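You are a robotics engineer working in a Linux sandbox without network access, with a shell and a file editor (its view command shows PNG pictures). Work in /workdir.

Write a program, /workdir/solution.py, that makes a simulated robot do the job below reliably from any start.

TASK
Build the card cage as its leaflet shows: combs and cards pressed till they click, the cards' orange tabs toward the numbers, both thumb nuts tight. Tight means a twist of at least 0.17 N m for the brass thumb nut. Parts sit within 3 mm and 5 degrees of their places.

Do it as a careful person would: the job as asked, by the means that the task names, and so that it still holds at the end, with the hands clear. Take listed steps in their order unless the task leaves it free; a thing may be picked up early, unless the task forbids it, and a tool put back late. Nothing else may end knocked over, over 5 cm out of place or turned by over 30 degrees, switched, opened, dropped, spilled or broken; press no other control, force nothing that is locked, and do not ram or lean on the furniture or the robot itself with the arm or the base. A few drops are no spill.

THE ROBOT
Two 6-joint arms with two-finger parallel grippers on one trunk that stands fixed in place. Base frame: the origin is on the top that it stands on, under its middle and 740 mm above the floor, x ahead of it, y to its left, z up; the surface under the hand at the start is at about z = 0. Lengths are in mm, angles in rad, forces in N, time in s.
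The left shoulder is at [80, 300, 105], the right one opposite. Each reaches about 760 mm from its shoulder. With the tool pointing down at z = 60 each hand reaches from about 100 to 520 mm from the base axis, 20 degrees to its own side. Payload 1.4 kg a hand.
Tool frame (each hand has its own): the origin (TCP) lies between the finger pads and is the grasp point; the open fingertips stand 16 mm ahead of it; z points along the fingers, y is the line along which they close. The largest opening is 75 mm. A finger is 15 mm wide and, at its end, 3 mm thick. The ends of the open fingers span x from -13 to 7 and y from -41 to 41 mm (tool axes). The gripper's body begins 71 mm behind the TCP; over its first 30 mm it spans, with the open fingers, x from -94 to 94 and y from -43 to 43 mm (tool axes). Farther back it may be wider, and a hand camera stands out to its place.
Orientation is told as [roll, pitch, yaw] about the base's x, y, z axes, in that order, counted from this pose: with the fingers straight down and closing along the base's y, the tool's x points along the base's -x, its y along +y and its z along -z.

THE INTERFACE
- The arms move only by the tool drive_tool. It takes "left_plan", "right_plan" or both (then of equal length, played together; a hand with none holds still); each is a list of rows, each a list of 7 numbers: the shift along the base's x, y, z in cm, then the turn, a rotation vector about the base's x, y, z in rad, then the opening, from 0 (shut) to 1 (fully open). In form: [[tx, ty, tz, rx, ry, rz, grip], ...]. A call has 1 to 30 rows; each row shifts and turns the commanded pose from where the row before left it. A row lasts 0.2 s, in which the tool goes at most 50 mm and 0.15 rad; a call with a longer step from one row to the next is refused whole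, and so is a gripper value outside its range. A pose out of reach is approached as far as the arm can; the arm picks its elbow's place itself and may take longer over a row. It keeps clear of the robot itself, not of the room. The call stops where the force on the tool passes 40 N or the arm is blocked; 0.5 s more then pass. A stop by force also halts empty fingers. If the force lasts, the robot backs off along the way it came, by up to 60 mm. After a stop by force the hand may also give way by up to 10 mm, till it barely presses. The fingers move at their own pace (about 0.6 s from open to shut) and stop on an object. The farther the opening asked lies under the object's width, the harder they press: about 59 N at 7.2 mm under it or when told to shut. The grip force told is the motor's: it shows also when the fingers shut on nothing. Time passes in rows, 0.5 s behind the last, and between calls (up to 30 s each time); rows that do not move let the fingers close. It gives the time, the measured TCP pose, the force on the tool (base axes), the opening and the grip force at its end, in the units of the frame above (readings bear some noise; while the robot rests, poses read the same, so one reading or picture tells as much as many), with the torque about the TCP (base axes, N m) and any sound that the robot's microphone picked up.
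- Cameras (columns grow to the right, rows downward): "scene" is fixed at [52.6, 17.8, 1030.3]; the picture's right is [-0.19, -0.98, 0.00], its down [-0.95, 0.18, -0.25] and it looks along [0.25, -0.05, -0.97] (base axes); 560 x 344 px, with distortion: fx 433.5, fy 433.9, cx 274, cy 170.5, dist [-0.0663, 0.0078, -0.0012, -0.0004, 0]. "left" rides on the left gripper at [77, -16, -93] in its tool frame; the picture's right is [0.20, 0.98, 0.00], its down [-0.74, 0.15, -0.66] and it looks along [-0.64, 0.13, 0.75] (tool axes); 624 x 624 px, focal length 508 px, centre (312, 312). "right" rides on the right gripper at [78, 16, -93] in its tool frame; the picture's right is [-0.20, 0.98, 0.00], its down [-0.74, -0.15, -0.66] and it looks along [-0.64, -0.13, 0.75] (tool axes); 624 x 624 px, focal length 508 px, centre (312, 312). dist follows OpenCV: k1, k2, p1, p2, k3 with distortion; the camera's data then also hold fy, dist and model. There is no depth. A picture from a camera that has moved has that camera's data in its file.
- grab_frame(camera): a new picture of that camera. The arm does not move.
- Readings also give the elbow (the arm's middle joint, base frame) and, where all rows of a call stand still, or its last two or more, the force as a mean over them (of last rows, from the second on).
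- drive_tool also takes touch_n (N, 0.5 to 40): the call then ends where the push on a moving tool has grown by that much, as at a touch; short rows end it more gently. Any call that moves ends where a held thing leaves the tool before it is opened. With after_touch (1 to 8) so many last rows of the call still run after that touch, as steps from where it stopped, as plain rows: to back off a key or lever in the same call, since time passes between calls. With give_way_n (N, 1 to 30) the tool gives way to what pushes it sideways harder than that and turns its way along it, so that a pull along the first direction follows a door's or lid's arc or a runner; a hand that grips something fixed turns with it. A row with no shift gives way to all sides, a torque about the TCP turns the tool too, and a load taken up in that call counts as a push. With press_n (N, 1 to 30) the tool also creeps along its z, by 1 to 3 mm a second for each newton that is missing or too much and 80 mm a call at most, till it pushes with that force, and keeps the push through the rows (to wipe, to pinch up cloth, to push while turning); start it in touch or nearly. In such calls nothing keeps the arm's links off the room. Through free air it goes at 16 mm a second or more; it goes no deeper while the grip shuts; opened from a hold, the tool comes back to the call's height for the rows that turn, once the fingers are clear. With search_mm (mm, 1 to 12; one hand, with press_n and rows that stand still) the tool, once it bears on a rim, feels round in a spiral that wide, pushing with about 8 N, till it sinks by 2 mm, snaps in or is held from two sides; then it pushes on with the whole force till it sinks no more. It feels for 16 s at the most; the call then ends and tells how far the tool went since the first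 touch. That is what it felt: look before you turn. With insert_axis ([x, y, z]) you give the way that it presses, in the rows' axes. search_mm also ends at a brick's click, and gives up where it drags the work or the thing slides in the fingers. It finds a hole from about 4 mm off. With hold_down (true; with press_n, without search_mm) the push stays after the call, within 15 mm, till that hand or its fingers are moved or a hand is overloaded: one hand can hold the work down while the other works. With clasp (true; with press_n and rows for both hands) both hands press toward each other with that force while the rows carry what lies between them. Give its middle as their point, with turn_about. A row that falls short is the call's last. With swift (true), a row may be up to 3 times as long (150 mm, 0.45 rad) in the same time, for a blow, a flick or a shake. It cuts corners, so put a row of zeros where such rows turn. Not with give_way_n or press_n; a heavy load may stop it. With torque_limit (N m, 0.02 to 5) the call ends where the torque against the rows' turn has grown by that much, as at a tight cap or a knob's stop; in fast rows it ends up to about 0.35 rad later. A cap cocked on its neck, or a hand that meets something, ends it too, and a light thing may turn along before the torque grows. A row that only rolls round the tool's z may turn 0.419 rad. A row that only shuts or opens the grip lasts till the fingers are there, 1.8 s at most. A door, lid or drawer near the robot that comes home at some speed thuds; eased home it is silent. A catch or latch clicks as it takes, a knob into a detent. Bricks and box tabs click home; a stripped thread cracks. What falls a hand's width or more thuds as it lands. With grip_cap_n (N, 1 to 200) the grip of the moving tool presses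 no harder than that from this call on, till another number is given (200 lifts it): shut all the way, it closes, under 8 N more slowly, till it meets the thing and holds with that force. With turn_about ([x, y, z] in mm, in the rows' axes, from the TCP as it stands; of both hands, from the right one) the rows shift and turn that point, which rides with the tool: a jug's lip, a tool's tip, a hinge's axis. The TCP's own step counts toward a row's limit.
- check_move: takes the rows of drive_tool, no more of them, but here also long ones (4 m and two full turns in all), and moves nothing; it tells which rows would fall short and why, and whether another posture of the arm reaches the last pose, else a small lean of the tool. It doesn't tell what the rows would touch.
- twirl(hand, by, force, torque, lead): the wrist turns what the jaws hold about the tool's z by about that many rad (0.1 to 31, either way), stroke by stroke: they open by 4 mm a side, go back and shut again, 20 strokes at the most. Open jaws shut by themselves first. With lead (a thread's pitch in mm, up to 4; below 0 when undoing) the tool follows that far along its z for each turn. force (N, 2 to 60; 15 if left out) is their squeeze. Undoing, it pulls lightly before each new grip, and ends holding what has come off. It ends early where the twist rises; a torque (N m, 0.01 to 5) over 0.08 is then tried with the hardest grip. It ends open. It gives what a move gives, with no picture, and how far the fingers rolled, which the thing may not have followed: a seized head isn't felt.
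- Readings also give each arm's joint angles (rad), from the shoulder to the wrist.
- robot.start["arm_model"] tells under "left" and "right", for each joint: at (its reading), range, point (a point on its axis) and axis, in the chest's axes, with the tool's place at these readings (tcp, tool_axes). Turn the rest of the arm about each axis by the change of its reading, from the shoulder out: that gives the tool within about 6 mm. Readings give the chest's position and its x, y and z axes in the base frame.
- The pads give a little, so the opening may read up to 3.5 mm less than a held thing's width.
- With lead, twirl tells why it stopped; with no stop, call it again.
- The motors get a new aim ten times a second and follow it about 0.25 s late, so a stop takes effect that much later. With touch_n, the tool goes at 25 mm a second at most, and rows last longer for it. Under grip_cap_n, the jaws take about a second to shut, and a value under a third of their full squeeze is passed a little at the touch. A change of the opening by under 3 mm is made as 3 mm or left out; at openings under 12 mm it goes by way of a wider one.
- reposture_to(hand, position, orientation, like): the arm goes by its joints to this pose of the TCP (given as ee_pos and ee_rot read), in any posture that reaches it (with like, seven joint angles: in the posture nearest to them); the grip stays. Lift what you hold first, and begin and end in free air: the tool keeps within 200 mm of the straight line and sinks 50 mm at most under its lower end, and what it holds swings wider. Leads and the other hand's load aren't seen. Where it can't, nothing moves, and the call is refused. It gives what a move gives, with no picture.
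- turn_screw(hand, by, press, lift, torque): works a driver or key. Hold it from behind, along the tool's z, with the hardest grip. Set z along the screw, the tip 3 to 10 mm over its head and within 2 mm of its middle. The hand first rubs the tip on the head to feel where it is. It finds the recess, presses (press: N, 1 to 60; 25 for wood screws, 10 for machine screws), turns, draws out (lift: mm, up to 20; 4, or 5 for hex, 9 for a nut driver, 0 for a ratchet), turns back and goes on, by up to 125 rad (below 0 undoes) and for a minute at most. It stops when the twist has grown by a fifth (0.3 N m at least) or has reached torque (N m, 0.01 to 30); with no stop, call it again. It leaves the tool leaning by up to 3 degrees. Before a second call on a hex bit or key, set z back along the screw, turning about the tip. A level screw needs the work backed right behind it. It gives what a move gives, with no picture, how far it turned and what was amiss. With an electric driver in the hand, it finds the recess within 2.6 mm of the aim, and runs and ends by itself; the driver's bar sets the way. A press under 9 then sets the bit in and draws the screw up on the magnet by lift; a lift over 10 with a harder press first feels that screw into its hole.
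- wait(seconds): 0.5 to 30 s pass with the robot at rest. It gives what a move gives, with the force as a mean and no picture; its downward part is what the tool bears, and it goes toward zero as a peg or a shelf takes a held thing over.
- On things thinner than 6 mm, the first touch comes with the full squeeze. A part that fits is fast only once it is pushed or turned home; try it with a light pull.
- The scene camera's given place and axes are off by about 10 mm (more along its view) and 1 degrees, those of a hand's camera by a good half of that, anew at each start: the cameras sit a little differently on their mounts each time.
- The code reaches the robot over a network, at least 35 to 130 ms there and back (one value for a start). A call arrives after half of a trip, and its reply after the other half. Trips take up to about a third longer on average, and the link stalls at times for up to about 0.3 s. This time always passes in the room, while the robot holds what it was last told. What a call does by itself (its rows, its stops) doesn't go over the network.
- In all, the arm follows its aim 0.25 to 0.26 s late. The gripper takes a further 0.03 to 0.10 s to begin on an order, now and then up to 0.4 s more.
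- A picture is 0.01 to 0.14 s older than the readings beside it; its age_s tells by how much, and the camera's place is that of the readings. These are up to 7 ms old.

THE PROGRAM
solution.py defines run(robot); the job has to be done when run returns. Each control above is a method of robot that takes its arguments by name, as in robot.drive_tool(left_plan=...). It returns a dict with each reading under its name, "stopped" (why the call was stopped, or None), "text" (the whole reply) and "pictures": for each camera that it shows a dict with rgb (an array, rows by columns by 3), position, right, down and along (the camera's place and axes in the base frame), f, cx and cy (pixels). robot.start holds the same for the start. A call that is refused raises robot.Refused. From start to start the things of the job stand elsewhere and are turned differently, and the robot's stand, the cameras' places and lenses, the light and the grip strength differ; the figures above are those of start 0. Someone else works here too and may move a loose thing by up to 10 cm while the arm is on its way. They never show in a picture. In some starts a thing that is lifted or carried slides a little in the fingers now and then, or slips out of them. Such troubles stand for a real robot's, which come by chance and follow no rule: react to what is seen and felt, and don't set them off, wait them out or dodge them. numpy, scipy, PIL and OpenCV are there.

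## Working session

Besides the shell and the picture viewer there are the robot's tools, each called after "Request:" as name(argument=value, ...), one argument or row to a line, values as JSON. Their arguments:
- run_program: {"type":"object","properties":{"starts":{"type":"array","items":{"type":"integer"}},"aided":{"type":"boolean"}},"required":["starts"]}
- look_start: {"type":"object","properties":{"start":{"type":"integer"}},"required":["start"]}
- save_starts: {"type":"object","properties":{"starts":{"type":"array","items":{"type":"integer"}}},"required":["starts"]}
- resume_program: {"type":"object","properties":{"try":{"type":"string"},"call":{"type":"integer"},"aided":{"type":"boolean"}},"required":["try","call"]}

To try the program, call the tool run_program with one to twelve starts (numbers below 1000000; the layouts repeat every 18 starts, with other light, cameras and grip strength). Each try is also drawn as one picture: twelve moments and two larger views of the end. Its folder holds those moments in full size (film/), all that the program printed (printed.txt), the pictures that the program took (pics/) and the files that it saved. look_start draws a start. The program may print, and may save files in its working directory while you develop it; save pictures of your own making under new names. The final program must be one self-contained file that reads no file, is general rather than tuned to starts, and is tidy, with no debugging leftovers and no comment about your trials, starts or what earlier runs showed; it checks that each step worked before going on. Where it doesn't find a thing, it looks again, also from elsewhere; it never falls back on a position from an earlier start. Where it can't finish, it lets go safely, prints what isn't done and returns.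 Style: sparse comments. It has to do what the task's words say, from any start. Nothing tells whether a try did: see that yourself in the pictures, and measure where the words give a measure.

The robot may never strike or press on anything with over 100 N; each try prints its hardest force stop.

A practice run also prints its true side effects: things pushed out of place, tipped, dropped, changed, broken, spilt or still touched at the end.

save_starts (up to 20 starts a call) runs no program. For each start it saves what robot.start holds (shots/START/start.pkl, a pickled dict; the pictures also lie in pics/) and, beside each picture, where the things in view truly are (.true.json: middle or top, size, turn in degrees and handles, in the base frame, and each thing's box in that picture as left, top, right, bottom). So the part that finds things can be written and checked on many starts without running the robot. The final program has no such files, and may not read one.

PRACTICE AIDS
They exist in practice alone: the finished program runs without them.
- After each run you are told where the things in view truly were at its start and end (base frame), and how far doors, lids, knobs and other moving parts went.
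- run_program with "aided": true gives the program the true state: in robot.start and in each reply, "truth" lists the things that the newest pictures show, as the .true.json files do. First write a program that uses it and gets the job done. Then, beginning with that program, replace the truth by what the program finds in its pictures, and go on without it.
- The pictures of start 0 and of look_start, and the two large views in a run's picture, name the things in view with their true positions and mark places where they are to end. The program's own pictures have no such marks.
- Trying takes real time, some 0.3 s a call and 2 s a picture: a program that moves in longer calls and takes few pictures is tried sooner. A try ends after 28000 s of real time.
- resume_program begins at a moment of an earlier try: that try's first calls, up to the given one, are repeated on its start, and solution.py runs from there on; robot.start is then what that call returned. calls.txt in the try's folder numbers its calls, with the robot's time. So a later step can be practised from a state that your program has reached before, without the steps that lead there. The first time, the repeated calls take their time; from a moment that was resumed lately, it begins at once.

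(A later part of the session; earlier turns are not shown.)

```bash
cd /workdir && cat lib/i_kinds.py lib/j_survey.py lib/k_plan.py
```

```text
# ---------------------------------------------------------------- kinds of parts

X, Y = np.eye(3)[:2]
Grasp = collections.namedtuple('Grasp', 'cost G width')


def grasps(width, points, closings, approach, pitches, cost=0., depth=16):
    """Tool poses in a part's frame: each point lies `depth` ahead of the TCP, with the tool pitched about it."""
    found = []
    for (k, point), closing, pitch in itertools.product(enumerate(points), closings, pitches):
        R = np.array([np.cross(closing, approach), closing, approach]).T @ Ry(pitch)
        G = T(R, point - depth * R[:, 2] - 6.5 * abs(np.sin(pitch)) * approach * (depth > 15))
        found.append(Grasp(cost + .1 * k + 2 * (pitch - pitches[0]) ** 2, G, width))
    return found


def turns(n, span=2 * PI):
    return np.arange(n) * span / n


def likes(n, height=None):
    """The moves that take a part into itself: n turns, and turning it over if its height is given."""
    upright = [T(Rz(a)) for a in turns(n)]
    return upright + [M @ T(Rx(PI), [0, 0, height]) for M in upright if height]


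@dataclasses.dataclass(eq=False)
class Kind:
    """What the parts of one kind share. Heights count from the seat."""
    rests: list  # ways to rest at the start: pose and turns
    doubt: np.ndarray = dataclasses.field(default_factory=lambda: spread([4, 4, 1.], [.015, .015, .05]))
    stand: Shape = None
    lies: list = ()  # steady poses on the bare table
    likes: list = None
    grasps: list = None
    makeshifts: list = ()  # grasps only for picking it up after a fall
    stages: tuple = ()  # heights at which it is lined up, and how closely
    caught: float = 0.  # below this height it is on its way into the seat
    seated: float = 2.2  # below this height it has arrived
    play: float = 3.  # farther beside its seat than this, it stands on the rim
    points: tuple = ((0, 0, 0),)  # what has to meet the cage
    clicks: bool = False


PITCHES = (-.2, -.35, -.05, -.5, .12, -.65, .3, -.8)
FEW = (-.2, -.5, .12, -.75)
COMB_ON_SIDE = T(Ry(PI / 2), [-17.6, 0, 6])
COMBS = Kind(
    [(T(), turns(60, PI)), (COMB_ON_SIDE, turns(120))], lies=[T(), COMB_ON_SIDE], likes=likes(2),
    grasps=grasps(12, box([0], (0, 14, -14, 42, -42), [18]), [X], -UP, PITCHES)
    + grasps(35.2, box([-4.4], (14, -14, 42, -42, 70, -70, 91, -91), [17.6]), [UP, -UP], -X, FEW)
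    + grasps(12, box([0], (42, -42, 14, -14, 70, -70), [16]), [X], UP, FEW, .3),
    makeshifts=grasps(12, box([0], (70, -70, 91, -91), [22]), [X], -UP, FEW, .5),
    stages=((15, 1.2),), caught=7, seated=3, points=((0, PIN_Y, 0), (0, -PIN_Y, 0)), clicks=True)
CARD_KIND = Kind(
    [(T(p=[0, 0, 5]), turns(48))], stand=HOLDER, lies=[T(Rx(PI / 2), [0, 31, 4]), T(Rx(-PI / 2), [0, -31, 2])],
    likes=likes(1),
    grasps=grasps(1.6, box((-2, -14, 12, 26), [0], [45]), [Y, -Y], -UP, PITCHES)
    + grasps(1.6, box([31], [0], (30, 42)), [Y, -Y], -X, FEW, .5),
    makeshifts=grasps(1.6, box([-31], [0], (38, 24)), [Y, -Y], X, FEW, .5)
    + grasps(1.6, box((-4, -20, 12), [0], [12]), [Y, -Y], UP, FEW, .5)
    + [grasp for s in (1, -1) for width, places in ((63, (-4, -20, 12)), (55.7, (33, -37)))
       for grasp in grasps(width, box(places, [-s], [63 - width / 2]), [UP, -UP], s * Y, (0, -.15, .15, -.35), .8)],
    stages=((27, 1.5), (10, 1.)), caught=7.5, seated=3, play=1.5, points=((-40, 0, 7), (40, 0, 7)), clicks=True)
PILLARS = Kind(
    [(T(p=[0, 0, 4]), [0])], stand=PEG, lies=[T()], likes=likes(24, 68.3),
    grasps=grasps(15, box([0], [0], (42, 52, 30)), [Y], -UP, (-.5, -.7, -.9, -1.1), depth=8)
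    + grasps(15, box([-5.7], [0], (34, 50, 18)), [Y], -X, (-.2, -.5, .2, .5), .5),
    stages=((90, 1.),), caught=79)
BARS = Kind(
    [(T(p=[0, 0, 6]), turns(60, PI))], spread([4, 4, 4.], [.1, .1, .04]), lies=[T()], likes=likes(2),
    grasps=grasps(20, box([0], (14, -14, 42, -42), [1.6]), [X], -UP, PITCHES)
    + grasps(20, box([0], (42, -42, 70, -70), [6.6]), [X], UP, FEW, .3),
    makeshifts=grasps(20, box([0], (70, -70, 100, -100), [1.6]), [X], -UP, FEW, .5)
    + grasps(8.2, box([-4], (14, -14, 42, -42, 70, -70), [4.1]), [UP, -UP], -X, FEW, .5),
    stages=((22, 1.2),), caught=12, seated=2.5, points=((0, STUD_Y, 0), (0, -STUD_Y, 0)))
NUTS = Kind(
    [(T(), [0])], lies=[T()], likes=likes(24), grasps=grasps(24.8, box([0], [0], [3]), [Y], -UP, (*PITCHES, .45, .6)),
    makeshifts=grasps(24.8, box([0], [0], [11]), [Y], UP, FEW) + grasps(24.8, box([-7], [0], [8.5]), [Y], -X, (0, -.5, .5)),
    stages=((13.5, 1.),), caught=7.5, seated=7.5)
TRAYS, RESTS = Kind([(T(), turns(9, PI / 2))]), Kind([(T(), turns(12, PI))])

# The leaflet's steps: name, shape, kind and seat.
STEPS = ([('comb', COMB, COMBS, T(p=[x, 0, 0])) for x in (PIN_X, -PIN_X)]
         + [(name + ' card', CARD[name], CARD_KIND, T(p=[0, (3 - k) * PITCH, 5.9])) for k, name in enumerate(CARDS)]
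         + [('pillar', PILLAR, PILLARS, T(p=[0, y, 0])) for y in (STUD_Y, -STUD_Y)]
         + [('bar', BAR, BARS, T(p=[0, 0, 68.3]))]
         + [('nut', NUT, NUTS, T(p=[0, y, 76.5])) for y in (STUD_Y, -STUD_Y)])


# ---------------------------------------------------------------- getting to know the room

PLAINNESS = ('bar', 'red card', 'green card', 'yellow card', 'blue card', 'pillar', 'nut', 'black card', 'comb',
             'white card')


def learn_camera(arm):
    """Finds the camera's white and its place on the hand."""
    views = []
    for turn in (0, .45, .9):
        q = ik(arm.side, T(DOWN, [220, 300 * SIGN[arm.side], 140]))
        arm.move(np.r_[-turn * SIGN[arm.side], q[1:]])
        views.append(arm.look())
    arm.white = table_white(views)
    arm.find_mount([view.picture for view in views])
    arm.park()


def find_cage(cell):
    for y, arm in itertools.product((-140, 60, -300, 260), cell.arms[::-1]):
        view = cell.glance(arm, box((300, 480), (y - 130, y + 130), [10]), 400)
        if view is None:
            continue
        plan = Plan([view], (200, y - 300), (600, y + 300), [])
        for score, M in plan.candidates(BOARD_TOP, T(p=[0, 0, BOARD]), np.arange(-6, 7) * .08, 2):
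            cell.cage = Thing('cage', CAGE, M)
            cell.forget(FRAME, spread([25, 25, .3], [.001, .001, .1]))
            if score > .1 and cell.sight(view, cell.cage, .6, 100):
                cell.add(cell.cage)
                return arm
            cell.cage = None
    raise Trouble('the cage is not to be seen')


def calibrate(cell, arm):
    """Learns an arm's errors from views of the cage."""
    views = []
    for _ in range(9):
        view = cell.glance(arm, at(cell.cage.M, box((-50, 0, 50), np.arange(-2, 3) * 55, [13])), 240, views)
        views += [view] if view else []
        anchored = [view for view in views if view.anchor is not None]
        if len(anchored) == 5:
            break
    return anchored


def patch(cell, x=(-400, 240), y=(-365, 485)):
    """Corners of a patch of the table, given from the cage's middle."""
    middle = cell.cage.M[:2, 3]
    return np.maximum(middle + (x[0], y[0]), (20, -900)), middle + (x[1], y[1])


def find_leaflet(cell, views):
    for times in (2, 4):
        cell.scan(*patch(cell, (60, 140), (-340, 340)), times, views)
        plan = Plan(views, *patch(cell, (50, 220), (-365, 400)), cell.scenery())
        score, M = plan.candidates(LEAFLET_FOOT, T(), np.arange(-20, 21) * .015, 1)[0]
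        if score > .35:
            cell.add(Thing('leaflet', LEAFLET, M @ T(p=[85, 0, 0])))
            cell.unseen.pop()
            return


def variants(thing, M):
    """Poses that are easily mistaken for M."""
    if thing.kind is COMBS:
        over = [M @ T(Rx(PI), [0, 0, 35.2])] if M[2, 2] < .5 else []
        return [M @ T(p=[0, y, 0]) for y in (14, -14, 28, -28)] + over
    if thing.kind is BARS:
        level = T(Rz(np.arctan2(-M[0, 1], M[1, 1])), at(M, BAR.middle))
        return [level @ T(Ry(roll)) @ T(p=-BAR.middle) for roll in (0, .25, -.25, .5, -.5)]
    return [M @ T(Rz(PI))] if thing.kind is CARD_KIND else []


def find(cell, things, views, low, high):
    """Looks for things within a patch of the table, and gives those that it has not found."""
    plan, missing = Plan(views, low, high, cell.scenery()), []
    for thing in things:
        kind = thing.kind
        stand = [kind.stand] if kind.stand else []
        taken = [each.centre for each in cell.things if each.name == 'stand' and kind is RESTS]

        def tried(M):
            return refine(thing.shape, M, kind.doubt, views, cell.scenery() + [(shape, M) for shape in stand])

        options = [option for rest, angles in kind.rests
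                   for option in plan.candidates(thing.shape, rest, angles, 3, taken)]
        fits = [tried(M) for score, M in options if score > max(.15, .65 * max(map(first, options)))]
        for share, M in sorted(fits, key=first, reverse=True)[:1 + (kind is COMBS)]:
            fits += map(tried, variants(thing, M) if share > .25 else [])
        share, M = max(fits, key=first, default=(0, None))
        if share > (.6 if kind is RESTS else .47):
            thing.M = M
            new = [thing] + [Thing('stand', shape, M) for shape in stand]
            plan.cover([(each.shape, each.M) for each in map(cell.add, new)])
        else:
            missing.append(thing)
    return missing


def hunt(cell, part, views, low, high):
    """How well the likeliest pose of a part fits some views, and that pose; the part may lie in any way."""
    shape = part.shape

    def tried(score, M):
        share, M = refine(shape, M, spread(4, .08), views, cell.scenery())
        return share * min(1, score / .45), M, score

    def about_middle(R):
        return T(p=shape.middle) @ T(R) @ T(p=-shape.middle)

    options = Plan(views, low, high, cell.scenery()).poses(shape, 6)
    fits = [tried(*option) for option in options if option[0] > .6 * options[0][0]]
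    _, M, score = max(fits, key=first, default=(0, None, 0))
    if score > 0:
        turned = [Rx(PI)] * (part.kind in (COMBS, NUTS)) + [Ry(PI / 2)] * (part.kind in (COMBS, BARS))
        fits += [tried(score, M @ about_middle(R)) for R in turned]
        fits += [tried(score, max(fits, key=first)[1] @ T(p=[0, y, 0])) for y in (14, -14) * (part.kind is COMBS)]
    quality, M, _ = max(fits, key=first, default=(0, T(), 0))
    return quality, M @ about_middle(Ry(PI)) if part.kind is BARS and M[2, 2] < 0 else M


def explore(cell):
    """Calibrates the arms and finds everything; gives the parts."""
    for arm in cell.arms:
        arm.park()
    for arm in cell.arms:
        learn_camera(arm)
    arm = find_cage(cell)
    views = calibrate(cell, arm)
    cell.add(Thing('bench', BENCH, cell.cage.M))
    cell.unseen[1:] = [block((cell.cage.M[0, 3] + 62, 900), (-900, 900), (0, 275))]
    views += calibrate(cell, arm.other)
    cell.fix_frame()
    for view in views:
        D = cell.cage.M @ inv(view.anchor)
        view.C, view.covers = D @ view.C, [(shape, D @ M) for shape, M in view.covers]
    cell.things[-1].M = cell.cage.M
    find_leaflet(cell, views)
    parts = [Thing(name, shape, kind=kind) for name, shape, kind, _ in STEPS]
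    missing = [Thing('tray', TRAY, kind=TRAYS)] + sorted(parts, key=lambda part: PLAINNESS.index(part.name))
    missing += [Thing('rest', REST, kind=RESTS) for _ in range(2)]
    for times in (3, 5, 8):
        missing = find(cell, missing, cell.scan(*patch(cell), times, views), *patch(cell))
        if not set(missing) & set(parts):
            break
    del cell.unseen[0]
    return parts


# ---------------------------------------------------------------- planning holds

# An arm with its tool's pose G in a part's frame. The fingers open by `spare` beyond the part's width, and come
# in at G @ askew where they cannot come in squarely.
Hold = collections.namedtuple('Hold', 'cost arm G width spare askew', defaults=[np.eye(4)])
Way = collections.namedtuple('Way', 'cost first meeting last')
APPROACH, LIFT, HAND_OVER = 45, 40, 3.
SKEWS = [(.3 + 3 * abs(lean) + .2 * short, T(p=[0, 0, 16 - short]) @ T(Rx(lean)) @ T(p=[0, 0, -16]))
         for lean in (0, .12, -.12, .24, -.24) for short in (0, 2, 4) if lean or short]


def back(tool, by):
    return moved(tool, -by * tool[:3, 2])


def lean(tool):
    return np.arccos(np.clip(-tool[2, 2], -1, 1))


def ease(arm, poses, least=.03):
    """The cost and the postures of some tool poses; None if one is out of reach."""
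    qs = []
    for M in poses:
        qs.append(arm.solve(M))
        if leeway(qs[-1]) < least:
            return None
    return .03 / (min(map(leeway, qs)) + .02) + .1 * qs[0][5] ** 2 + .3 * qs[0][4] ** 2, qs


def tightness(room):
    return 4 / max(room, .1) ** 1.2


def room_for(arm, part, qs, width):
    return arm.clearance(qs, width, ignore=[part], other=(PARK[arm.other.side], 75))[:, 0].min()


def best_hold(arm, part, M, grasp, rise, spares, askew=np.eye(4)):
    """The best way for an arm to hold a part at M by a grasp, under any of the part's likenesses; or None."""
    options, best = [], None
    for like in part.kind.likes:
        tool = M @ like @ grasp.G @ askew
        if tool[2, 2] < -.3 and (way := ease(arm, [tool, moved(tool, rise * UP), back(tool, APPROACH)])):
            options.append((*way, like @ grasp.G))
    for cost, qs, G in sorted(options, key=first):
        for spare in spares:
            if best and best.cost <= cost + tightness(spare / 2 + 1):
                break
            balls = carried(M @ G @ askew, hand_balls(grasp.width + spare))
            if (balls[:, 2] - balls[:, 3]).min() > .2 and room_for(arm, part, qs[:1], grasp.width + spare) > 1:
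                room = room_for(arm, part, [*qs, (qs[0] + qs[2]) / 2], grasp.width + spare)
                total = cost + tightness(min(room, spare / 2 + 1))
                if room > 1 and (not best or total < best.cost):
                    best = Hold(total, arm, G, grasp.width, spare, askew)
    return best and best._replace(cost=best.cost + grasp.cost)


def stand_of(cell, part):
    return next((thing for thing in cell.things if thing.name == 'stand' and norm(gap(thing.M, part.M)[:3]) < 10), None)


def rise(cell, part):
    """How far a part has to be lifted to be free."""
    x, y, z = np.abs(at(inv(cell.cage.M), part.M[:3, 3]))
    pinned = part.kind is PILLARS and x < 5 and abs(y - STUD_Y) < 5
    return max(LIFT, (STUD_TOP + 12 - z) * pinned)


def ways_to_take(cell, part):
    """Holds by which a part can be picked up, the best first."""
    def holds(extra, askew):
        found = (best_hold(arm, part, part.M, grasp, rise(cell, part), spares(grasp), askew)
                 for arm in cell.arms for grasp in [*part.kind.grasps, *part.kind.makeshifts * (not stand)])
        return [hold._replace(cost=hold.cost + extra) for hold in found if hold]

    def spares(grasp):
        return [spare for spare in (24, 14, 11, 8) if grasp.width + spare < 75]

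    stand = stand_of(cell, part)
    ways = holds(0, np.eye(4))
    for extra, askew in sorted(SKEWS, key=first):
        if min(map(first, ways), default=np.inf) > extra + 1.6 and not stand:
            ways += holds(extra, askew)
    return sorted(ways, key=first)


@functools.cache
def meeting_poses(side):
    places = RNG.uniform((170, -150, 150), (340, 150, 320), (8000, 3))
    return [M for M in map(T, Rotation.random(8000, RNG).as_matrix(), places) if leeway(ik(side, M)) > .12]


def meeting(part, giver, taker):
    """A posture of the giver in which the other arm can take a part over, and that arm's hold; or None."""
    def hand(hold, G, away):
        return carried(back(G, away), hand_balls(hold.width + 20))

    def apart(G, stages):
        return min(ball_distance(hand(giver, giver.G, a), hand(taker, G, b)) for a, b in stages)

    options = [(apart(G, [(0, 0)]), G) for G in (like @ taker.G for like in part.kind.likes)]
    for room, G in sorted(options, key=first, reverse=True)[:2]:
        if room < 7 or apart(G, [(0, 20), (0, APPROACH), (20, 0), (APPROACH, 0)]) < 7:
            continue
        step = inv(giver.G) @ G
        ranked = [(min(leeway(ik(giver.arm.side, M)), leeway(ik(taker.arm.side, M @ step))), M)
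                  for M in meeting_poses(giver.arm.side)]
        for _, M in sorted(ranked, key=first, reverse=True)[:15]:
            mine, theirs = (ease(hold.arm, [N, back(N, APPROACH)], .1) for hold, N in ((giver, M), (taker, M @ step)))
            if not mine or not theirs:
                continue
            a, b = mine[1][0], theirs[1][0]
            alone = giver.arm.clearance(mine[1], giver.width, (part.shape, giver.G), [part], (PARK[taker.arm.side], 75))
            rooms = [taker.arm.clearance(theirs[1], taker.width + 20, None, [part], (a, giver.width), 60).min(),
                     giver.arm.clearance(mine[1], giver.width + 20, None, [part], (b, taker.width), 60).min()]
            if alone.min() > 20 and min(rooms) > 6:
                return a, taker._replace(G=G, spare=20)
    return None


def first_holds(cell, part):
    arm = cell.holder(part)
    return [arm.hold._replace(cost=0, G=arm.G)] if arm else ways_to_take(cell, part)


def plan(cell, part, goal):
    """The cheapest way of a part to a pose, with at most two hand-overs; or None."""
    def ending(arm, grasp):
        return best_hold(arm, part, goal, grasp, part.kind.stages[0][0] + 10, (12, 7))

    def met(a, b):
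        key = a.arm, id(a.G), id(b.G)
        if key not in known:
            known[key] = meeting(part, a, b)
        return known[key]

    starts, known = first_holds(cell, part), {}
    ways = [(a.cost + b.cost, [a, b]) for a in starts if (b := ending(a.arm, Grasp(0, a.G, a.width)))]
    if starts and min(map(first, ways), default=np.inf) > HAND_OVER + starts[0].cost:
        ends = sorted(filter(None, (ending(arm, grasp) for arm in cell.arms for grasp in part.kind.grasps)), key=first)
        ways += [(a.cost + HAND_OVER + b.cost, [a, b, b]) for a in starts for b in ends if a.arm is not b.arm]
        for arm in cell.arms:
            ways += [(a.cost + 2 * HAND_OVER + grasp.cost + b.cost, [a, Hold(0, arm.other, *grasp[1:], 20), b, b])
                     for a in [a for a in starts if a.arm is arm][:12] for grasp in part.kind.grasps
                     for b in [b for b in ends if b.arm is arm][:12]]
    for cost, holds in sorted(ways, key=first):
        if all(met(a, b) for a, b in zip(holds[:-2], holds[1:])):
            return Way(cost, holds[0], met(*holds[:2]) if len(holds) > 2 else None, holds[-1])
    return None


def free_places(cell, part):
    """Poses for a part on the bare table, the roomiest and handiest first."""
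    boxes = cell.boxes([part])
    poses = [T(Rz(turn), spot) @ rest for spot in box(np.arange(160, 350, 20), np.arange(-300, 200, 20), [0])
             for rest in part.kind.lies for turn in ([0] if part.kind is NUTS else turns(4))]
    rooms = [box_distances(carried(M, part.shape.balls[::3]), boxes).min() for M in poses]
    ranked = [(.1 * norm(M[:2, 3] - (270, -100)) - min(room, 45), M) for M, room in zip(poses, rooms) if room > 12]
    return [M for _, M in sorted(ranked, key=first)[:60]]


def hemmed_in(cell, part):
    """Whether a part would be hard to pick up beside the built cage."""
    things = cell.things
    cell.things = [thing for thing in things if thing.kind in (None, TRAYS, RESTS, NUTS)]
    cell.things += [Thing(name, shape, cell.cage.M @ seat) for name, shape, kind, seat in STEPS if kind is not NUTS]
    cost = min(map(first, ways_to_take(cell, part)), default=np.inf)
    cell.things = things
    return cost


def turning_holds(cell, nut):
    """The holds, all round a nut on its stud, through which one arm can best turn it clockwise."""
    options = []
    for arm, grasp in itertools.product(cell.arms, NUTS.grasps):
        holds = []
        for turn in -turns(48):
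            G = T(Rz(turn)) @ grasp.G
            way = ease(arm, [nut.M @ G, moved(nut.M @ G, 8 * UP), back(nut.M @ G, 25)], .07)
            free = way and room_for(arm, nut, way[1][:1], grasp.width + 12) > 2
            holds.append(Hold(way[0] + grasp.cost, arm, G, grasp.width, 12) if free else None)
        for k, n in itertools.product(range(48), (4, 6, 8, 11, 14, 17)):
            run = (holds + holds)[k:k + n]
            if all(run) and ease(arm, [back(nut.M @ run[0].G, APPROACH)]):
                options.append((np.mean([hold.cost for hold in run]) + 10 / n, run))
    if not options:
        raise Trouble('no arm can turn it')
    return min(options, key=first)[1]
```

```bash
cd /workdir && cat lib/l_handle.py lib/m_job.py
```

```text
# ---------------------------------------------------------------- handling parts

IN_HAND = spread([2.5, .7, 2.5], [.02, .04, .02])
SLID = spread([9, 1, 7], [.03, .15, .03])
AT_REST = spread([3, 3, 1.5], [.02, .02, .03])
EDGEWISE = 50  # a wider grip holds a card by its edges
CREEP = spread([.4, .1, .4], [.002, .005, .002])


def watch(cell, *arms):
    """Looks at the part in work with some arms' cameras; tells whether any saw it."""
    return any([cell.sight(cell.observe(arm), cell.part) for arm in arms])


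def lose(cell, part):
    for arm in cell.arms:
        arm.held = None
    cell.things.remove(part)
    cell.part = None
    raise Trouble('the %s is not where it was' % part.name)


def inspect(cell, points, views):
    """Adds close views of some points, from several sides."""
    middle, close = points.mean(0), []
    for arm in sorted(cell.arms, key=lambda arm: -middle[1] * SIGN[arm.side]):
        while len(close) < 3 and (view := cell.glance(arm, points, 140 + norm(points - middle).max(), close)):
            close.append(view)
    views += close


def seek(cell, part):
    """Looks for a part round its last known place, and then all over the table."""
    for arm in cell.arms:
        arm.park()
        arm.open(75)
    low, high = patch(cell)
    rounds, views, best = [((low, high), 3), ((low, high), 5)], [], (0, None)

    def around(M, reach):
        middle = at(M, part.shape.middle)[:2]
        return np.clip(middle - reach, low, high - 200), np.clip(middle + reach, low + 200, high)

    if part.M is not None:
        rounds = [(around(part.M, 170), 2), (around(part.M, 170), 4)] + rounds
    for k, (corners, times) in enumerate(rounds):
        quality, M = hunt(cell, part, cell.scan(*corners, times, views), *corners)
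        if quality > .25:
            inspect(cell, at(M, part.shape.balls[::4, :3]), views)
            best = max(best, hunt(cell, part, views, *around(M, norm(part.shape.high - part.shape.low) / 2 + 40)), key=first)
        if best[0] > .65 - .07 * k:
            part.M, part.fresh = best[1], True
            return cell.add(part)
    raise Trouble('the %s is nowhere to be seen' % part.name)


def gripping(arm, hold):
    return max(.2, hold.width - 5) < arm.width < hold.width + 5


def check_grip(cell, arm):
    if not gripping(arm, arm.hold):
        lose(cell, arm.held)


def locate(cell, *arms):
    """Finds anew how a held part sits between the fingers."""
    part = cell.part
    check_grip(cell, cell.holder(part))
    cell.cov[PART, PART] += CREEP
    if watch(cell, *arms):
        return True
    cell.focus(part, SLID)
    return watch(cell, *arms)


def reach_for(cell, part, hold):
    """Brings open fingers round a part, guided by their camera, and shuts them."""
    arm, stand, planned = hold.arm, stand_of(cell, part), part.M

    def goal(away=0):
        return back(part.M @ hold.G @ hold.askew, away)

    arm.open(hold.width + hold.spare)
    arm.move(arm.solve(goal(APPROACH)))
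    if cell.holder(part):
        cell.forget(arm.slack, spread(4, .012))
    else:
        cell.focus(part, AT_REST)
    trusted, part.fresh = part.fresh or cell.holder(part), False
    if not (watch(cell, arm) or trusted) or not cell.holder(part) and norm(gap(part.M, planned)[:3]) > 12:
        lose(cell, part)
    if stand:
        stand.M = part.M
    arm.glide(goal(18))
    arm.settle(goal(18))
    watch(cell, arm)
    arm.settle(goal(18), 1)
    if arm.glide(goal(1.5), 4, touch_n=12)['stopped'] and gap(goal(), arm.tool)[:3] @ arm.tool[:3, 2] > 4:
        raise Trouble('the fingers met something')
    arm.settle(goal(), 1, tries=2)
    if hold.width > EDGEWISE and arm.glide(goal(-7), 1.5, touch_n=6)['stopped']:
        for _ in range(2):
            arm.push(6, at(arm.tool, [3, 0, 16]))
    arm.shut(25 if hold.width > EDGEWISE else 200)


def seize(cell, part, hold):
    arm = hold.arm
    arm.other.park()
    reach_for(cell, part, hold)
    if not gripping(arm, hold):
        lose(cell, part)
    deeper = at(inv(part.M @ hold.G), arm.tool[:3, 3])[2] * (hold.width > EDGEWISE)
    arm.held, arm.hold, arm.G, part.home = part, hold, hold.G @ T(p=deeper * UP), part.M
    cell.focus(part, IN_HAND)


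def take(cell, part, hold):
    arm, height = hold.arm, rise(cell, part)
    seize(cell, part, hold)
    part.clicked = False
    arm.glide(moved(arm.tool, 12 * UP), 3)
    arm.glide(moved(arm.tool, (height - 12) * UP))
    locate(cell, arm)


def let_go(arm, spare):
    arm.held = None
    arm.open(arm.hold.width + spare)
    withdraw(arm, APPROACH)


def withdraw(arm, by):
    """Backs the fingers off as far as the arm can, up to some length."""
    for length in (by, by * .7, by * .4):
        if ease(arm, [back(arm.tool, length)], -.02):
            arm.glide(back(arm.tool, 10), 3)
            arm.glide(back(arm.tool, length - 10))
            return


def hand_over(cell, part, q, hold):
    giver, taker = cell.holder(part), hold.arm
    taker.park()
    giver.move(q)
    locate(cell, giver)
    reach_for(cell, part, hold)
    if not gripping(taker, hold):
        raise Trouble('the other hand missed the %s' % part.name)
    taker.held, taker.hold, taker.G = part, hold, hold.G
    let_go(giver, 20)
    giver.park()
    cell.focus(part, IN_HAND)
    locate(cell, taker)


def relabel(arm, G):
    """Counts a held part as the likeness of itself that G holds."""
    arm.G, arm.held.M = G, arm.tool @ inv(G)


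def relax(arm, force=3):
    """Leaves just a light, straight push on a held part."""
    for _ in range(4):
        arm.push(force, arm.held.centre)
        if norm(arm.force - force * UP) < 5:
            break


def set_down(cell, part, places):
    """Puts a part down at the first of some places that its hand can get to, picking it up first if need be."""
    for place, start in itertools.product(places, first_holds(cell, part)[:4]):
        if best_hold(start.arm, part, place, Grasp(0, start.G, start.width), LIFT, (14,)):
            break
    else:
        raise Trouble('no place for the %s' % part.name)
    arm = start.arm
    if not arm.held:
        take(cell, part, start)
    end = best_hold(arm, part, place, Grasp(0, arm.G, start.width), LIFT, (14, 8))
    if not end:
        raise Trouble('the %s sits askew' % part.name)
    relabel(arm, end.G)
    arm.move(arm.solve(moved(place, 30 * UP) @ arm.G))
    locate(cell, arm)
    arm.settle(moved(place, 20 * UP) @ arm.G)
    arm.glide(moved(place, -3 * UP) @ arm.G, 3, touch_n=7)
    relax(arm)
    let_go(arm, end.spare)
    part.M, part.hemmed = T(place[:3, :3], [*part.M[:2, 3], place[2, 3]]), None


def fetch(cell, part, goal):
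    """Gets a part into a hand that can put it at a goal; gives that arm."""
    for _ in range(7):
        way, arm = plan(cell, part, goal), cell.holder(part)
        if not way:
            set_down(cell, part, free_places(cell, part))
        elif not arm:
            take(cell, part, way.first)
        elif way.meeting:
            hand_over(cell, part, *way.meeting)
        else:
            relabel(arm, way.last.G)
            arm.hold = way.last
            return arm
    raise Trouble('no hold on the %s will do' % part.name)


def recover(cell):
    """Frees both hands after a mishap."""
    for arm in cell.arms:
        if arm.held and not gripping(arm, arm.hold):
            with contextlib.suppress(Trouble):
                lose(cell, arm.held)
    for arm in sorted(cell.arms, key=lambda arm: bool(arm.held)):
        with contextlib.suppress(Trouble):
            if arm.held:
                for _ in range(6):
                    if arm.clearance([arm.q], load=arm.load).min() < 10:
                        arm.glide(moved(arm.tool, 20 * UP), 4, touch_n=20)
            elif arm.clearance([arm.q]).min() < 12:
                if not arm.grip:
                    arm.open(arm.width + 10)
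                withdraw(arm, APPROACH)


# ---------------------------------------------------------------- the job

FORCES = (10, 16, 22, 26, 30, 34, 37, 40, 46)
TIGHT, LEAD = .3, .8


def offset(part, goal):
    """How far a part is beside a goal, and how far above it."""
    d = at(inv(goal) @ part.M, part.kind.points) - part.kind.points
    return norm(d[:, :2]).max(), d[:, 2].mean()


def caught(part, goal):
    """Whether a part stands in its seat, if not yet all the way down; counts it as the likeness nearest to it."""
    part.M = min((part.M @ like for like in part.kind.likes), key=lambda M: norm(gap(M, goal)[3:]))
    beside, above = offset(part, goal)
    return beside < 3 and above < part.kind.caught and part.M[:3, 2] @ goal[:3, 2] > np.cos(.1)


def second_eye(cell, arm, part, goal, tools):
    """Sets the other arm's camera to watch a part and its seat from the side; gives the arms that see them."""
    corners, mine = box(*zip(part.shape.low, part.shape.high)), arm.camera(arm.q)[:3, 2]
    points = np.vstack([at(part.M, corners), at(goal, corners[1::2]), at(cell.cage.M, box((-48, 48), (-108, 108), [36]))])
    aimed = cell.aim(arm.other, points, 200, lambda C, q: 2 * abs(C[:3, 2] @ mine), ignore=[part],
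                     passing=[arm.solve(tool) for tool in tools])
    return [arm.other, arm] if aimed else [arm]


def follow(cell, eyes):
    if not locate(cell, *eyes):
        raise Trouble('the %s is not to be seen in the hand' % cell.part.name)


def line_up(cell, eyes, goal, within):
    arm = eyes[-1]
    for k in range(7):
        beside, above = offset(arm.held, goal)
        if beside < within * (1 + k / 8) and abs(above) < 2.2:
            return
        arm.glide(goal @ arm.G, 4, **({'touch_n': 10} if above > 5 else {}))
        arm.settle(goal @ arm.G, .6, at(inv(arm.G), arm.held.kind.points), 3)
        follow(cell, eyes)
    raise Trouble('the %s does not line up' % arm.held.name)


def enter(cell, eyes, goal):
    """Lowers a held part into its seat, centring it again where it meets a rim; tells whether it got in."""
    arm, part, misses = eyes[-1], cell.part, 0
    for _ in range(8):
        height = max(-3, offset(part, goal)[1] - 32)
        arm.glide(moved(goal, height * UP) @ arm.G, 2.5, touch_n=8)
        follow(cell, eyes)
        beside, above = offset(part, goal)
        if above > part.kind.caught or beside > part.kind.play:
            misses += 1
            if misses == 3:
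                return False
            arm.settle(moved(goal, (above - .3) * UP) @ arm.G, .5, at(inv(arm.G), part.kind.points), 3)
        elif above < 7.5:
            break
    return offset(part, goal)[1] < part.kind.caught


def press(cell, arm):
    """Pushes a held part down ever harder, till it clicks."""
    part = arm.held
    for force in FORCES:
        if part.clicked or force > 20 and lean(arm.tool) > .55:
            break
        if arm.push(force, at(part.M, np.mean(part.kind.points, 0)))['stopped']:
            break


def release(cell, eyes, goal):
    """Lets go of the part in work and looks where it stays."""
    arm, part = eyes[-1], cell.part
    relax(arm)
    let_go(arm, arm.hold.spare)
    part.M = moved(goal, max(0, offset(part, goal)[1]) * (not part.clicked) * UP)
    for doubt in (spread(1.5, .015), spread(4, .08)):
        cell.focus(part, doubt)
        if watch(cell, *eyes) or part.clicked:
            return
    lose(cell, part)


def press_anew(cell, part, goal):
    """Grips a part that stands in its seat from straight above, and presses it home."""
    hold = min(ways_to_take(cell, part), key=lambda hold: hold.cost + 3 * lean(part.M @ hold.G), default=None)
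    if hold:
        seize(cell, part, hold)
        press(cell, hold.arm)
        release(cell, [hold.arm], goal)


def insert(cell, arm, goal):
    """Carries a held part to its seat, puts it in, lets go and checks it."""
    part, kind = arm.held, arm.held.kind
    hover = moved(goal, (kind.stages[0][0] + 10) * UP)
    arm.other.park()
    arm.move(arm.solve(hover @ arm.G))
    eyes = second_eye(cell, arm, part, goal, [goal @ arm.G, back(goal @ arm.G, APPROACH)])
    cell.focus(part, SLID)
    follow(cell, eyes)
    if not ease(arm, [goal @ arm.G, hover @ arm.G], 0) or room_for(arm, part, [arm.solve(moved(goal, 2 * UP) @ arm.G)], arm.width) < .5:
        raise Trouble('the %s has slid in the fingers' % part.name)
    for attempt in range(4):
        aim = moved(goal, RNG.normal(0, .3 * attempt, 3) * (1, 1, 0))
        for height, within in kind.stages[-1 if attempt else 0:]:
            line_up(cell, eyes, moved(aim, height * UP), within)
        if enter(cell, eyes, aim):
            break
        arm.glide(moved(arm.tool, 5 * UP), 3)
    else:
        raise Trouble('the %s does not go in' % part.name)
    if kind.clicks:
        press(cell, arm)
    else:
        relax(arm, 7)
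    release(cell, eyes, goal)


def stroke(arm, nut, holds, hard):
    """Grips a nut and turns it: briskly under a light grip, or slowly to the full twist. Tells if the twist ended it."""
    G = holds[0].G
    arm.settle(nut.M @ G, 1)
    arm.shut(200 if hard else 12)
    if not gripping(arm, holds[0]):
        raise Trouble('the fingers missed the nut')
    start, span = arm.tool @ inv(G), (len(holds) - 1) * 2 * PI / 48
    angles = np.linspace(0, min(span, .6), 30) if hard else np.linspace(0, span, len(holds))
    qs = [arm.solve(moved(start, -(LEAD * a / 2 / PI + .5) * UP) @ T(Rz(-a)) @ G) for a in angles]
    ended = arm.play(qs, torque_limit=TIGHT if hard else .12)['stopped'] or hard and arm.torque @ UP > TIGHT
    arm.open(holds[0].width + 10)
    return bool(ended)


def tighten(cell, nut, goal):
    """Runs a nut down its stud till it is snug, and then tightens it till it twice withstands the full twist."""
    nut.M = moved(goal, offset(nut, goal)[1] * UP)
    holds = turning_holds(cell, nut)
    arm, ended = holds[0].arm, 0
    arm.hold = holds[0]
    arm.other.park()
    arm.open(holds[0].width + 12)
    arm.move(arm.solve(back(nut.M @ holds[0].G, APPROACH)))
    cell.observe(arm)
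    arm.glide(back(nut.M @ holds[0].G, 18))
    for k in range(30 + 600 // len(holds)):
        if k % 3 == 0 or ended == 1:
            cell.focus(nut, spread([.5, .5, 1.5], .005))
            watch(cell, arm)
            nut.M = moved(goal, max(0, offset(nut, goal)[1]) * UP)
        ended = ended + 1 if stroke(arm, nut, holds, ended > 0) else 0
        if ended == 3:
            break
        behind = [hold for hold in holds if gap(arm.tool, nut.M @ hold.G)[5] < .05]
        arm.play([arm.solve(nut.M @ hold.G) for hold in holds[len(behind) - 1::-1]])
    withdraw(arm, APPROACH)
    if ended < 3 or offset(nut, goal)[1] > 2.5:
        raise Trouble('the nut does not get tight')


def choose(cell, spares, goals):
    """The one of some like parts that had best go in first."""
    def cost(order):
        places, total = [part.M for part in order], 0
        for part, goal in zip(order, goals):
            way = plan(cell, part, goal)
            total, part.M = total + (way.cost if way else 20), goal
        for part, M in zip(order, places):
            part.M = M
        return total

    known = [part for part in spares if part in cell.things]
    return min(itertools.permutations(known), key=cost)[0] if len(known) > 1 else (known or spares)[0]


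def rescue_nuts(cell):
    """Moves nuts into the open that the growing cage would shut in."""
    for nut in [thing for thing in cell.things if thing.kind is NUTS]:
        if nut.hemmed is None:
            nut.hemmed = hemmed_in(cell, nut)
        if nut.hemmed > 3 and any(hold.cost < nut.hemmed - 1 for hold in first_holds(cell, nut)):
            set_down(cell, nut, free_places(cell, nut))


def persist(cell, action, attempts=7):
    for left in range(attempts)[::-1]:
        try:
            return action()
        except (Trouble, cell.robot.Refused) as trouble:
            recover(cell)
            if not left:
                raise Trouble(trouble) from None
            print('trying again:', trouble)


def fit(cell, part, goal):
    """Gets a part into its seat, from wherever it is."""
    lost = part not in cell.things
    if lost:
        seek(cell, part)
    if not (lost and caught(part, goal)):
        insert(cell, fetch(cell, part, goal), goal)
    if part.kind.clicks and not part.clicked and caught(part, goal):
        press_anew(cell, part, goal)
    if not caught(part, goal) or offset(part, goal)[1] > part.kind.seated or part.kind.clicks and not part.clicked:
        raise Trouble('the %s is not home' % part.name)


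def build(cell, parts):
    for k, (name, shape, kind, seat) in list(enumerate(STEPS))[sum(part.done for part in parts):]:
        if kind in (COMBS, CARD_KIND):
            with contextlib.suppress(Trouble):
                persist(cell, lambda: rescue_nuts(cell), 3)
        goals = [cell.cage.M @ step[3] for step in STEPS[k:] if step[0] == name]
        part = choose(cell, [part for part in parts if part.name == name and not part.done], goals)
        persist(cell, lambda: fit(cell, part, goals[0]))
        if kind is NUTS:
            persist(cell, lambda: tighten(cell, part, goals[0]), 3)
        part.M, part.done, cell.part = goals[0], True, None
        if kind is COMBS:
            cell.things.remove(part)
            cell.cage.shape = cell.cage.shape.joined(shape, seat)
        checkpoint(cell, parts, k)


def run(robot):
    cell, parts = Cell(robot), []
    try:
        parts = explore(cell)
        checkpoint(cell, parts, -1)
        build(cell, parts)
    except (Trouble, robot.Refused) as trouble:
        print('Stopped: %s. Not done: %s.' % (trouble, ', '.join(
            step[0] for step in STEPS[sum(part.done for part in parts):])))
    for arm in cell.arms:
        with contextlib.suppress(Trouble, robot.Refused):
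            if arm.held:
                set_down(cell, arm.held, [arm.held.home] + free_places(cell, arm.held))
        with contextlib.suppress(Trouble, robot.Refused):
            arm.park()
```

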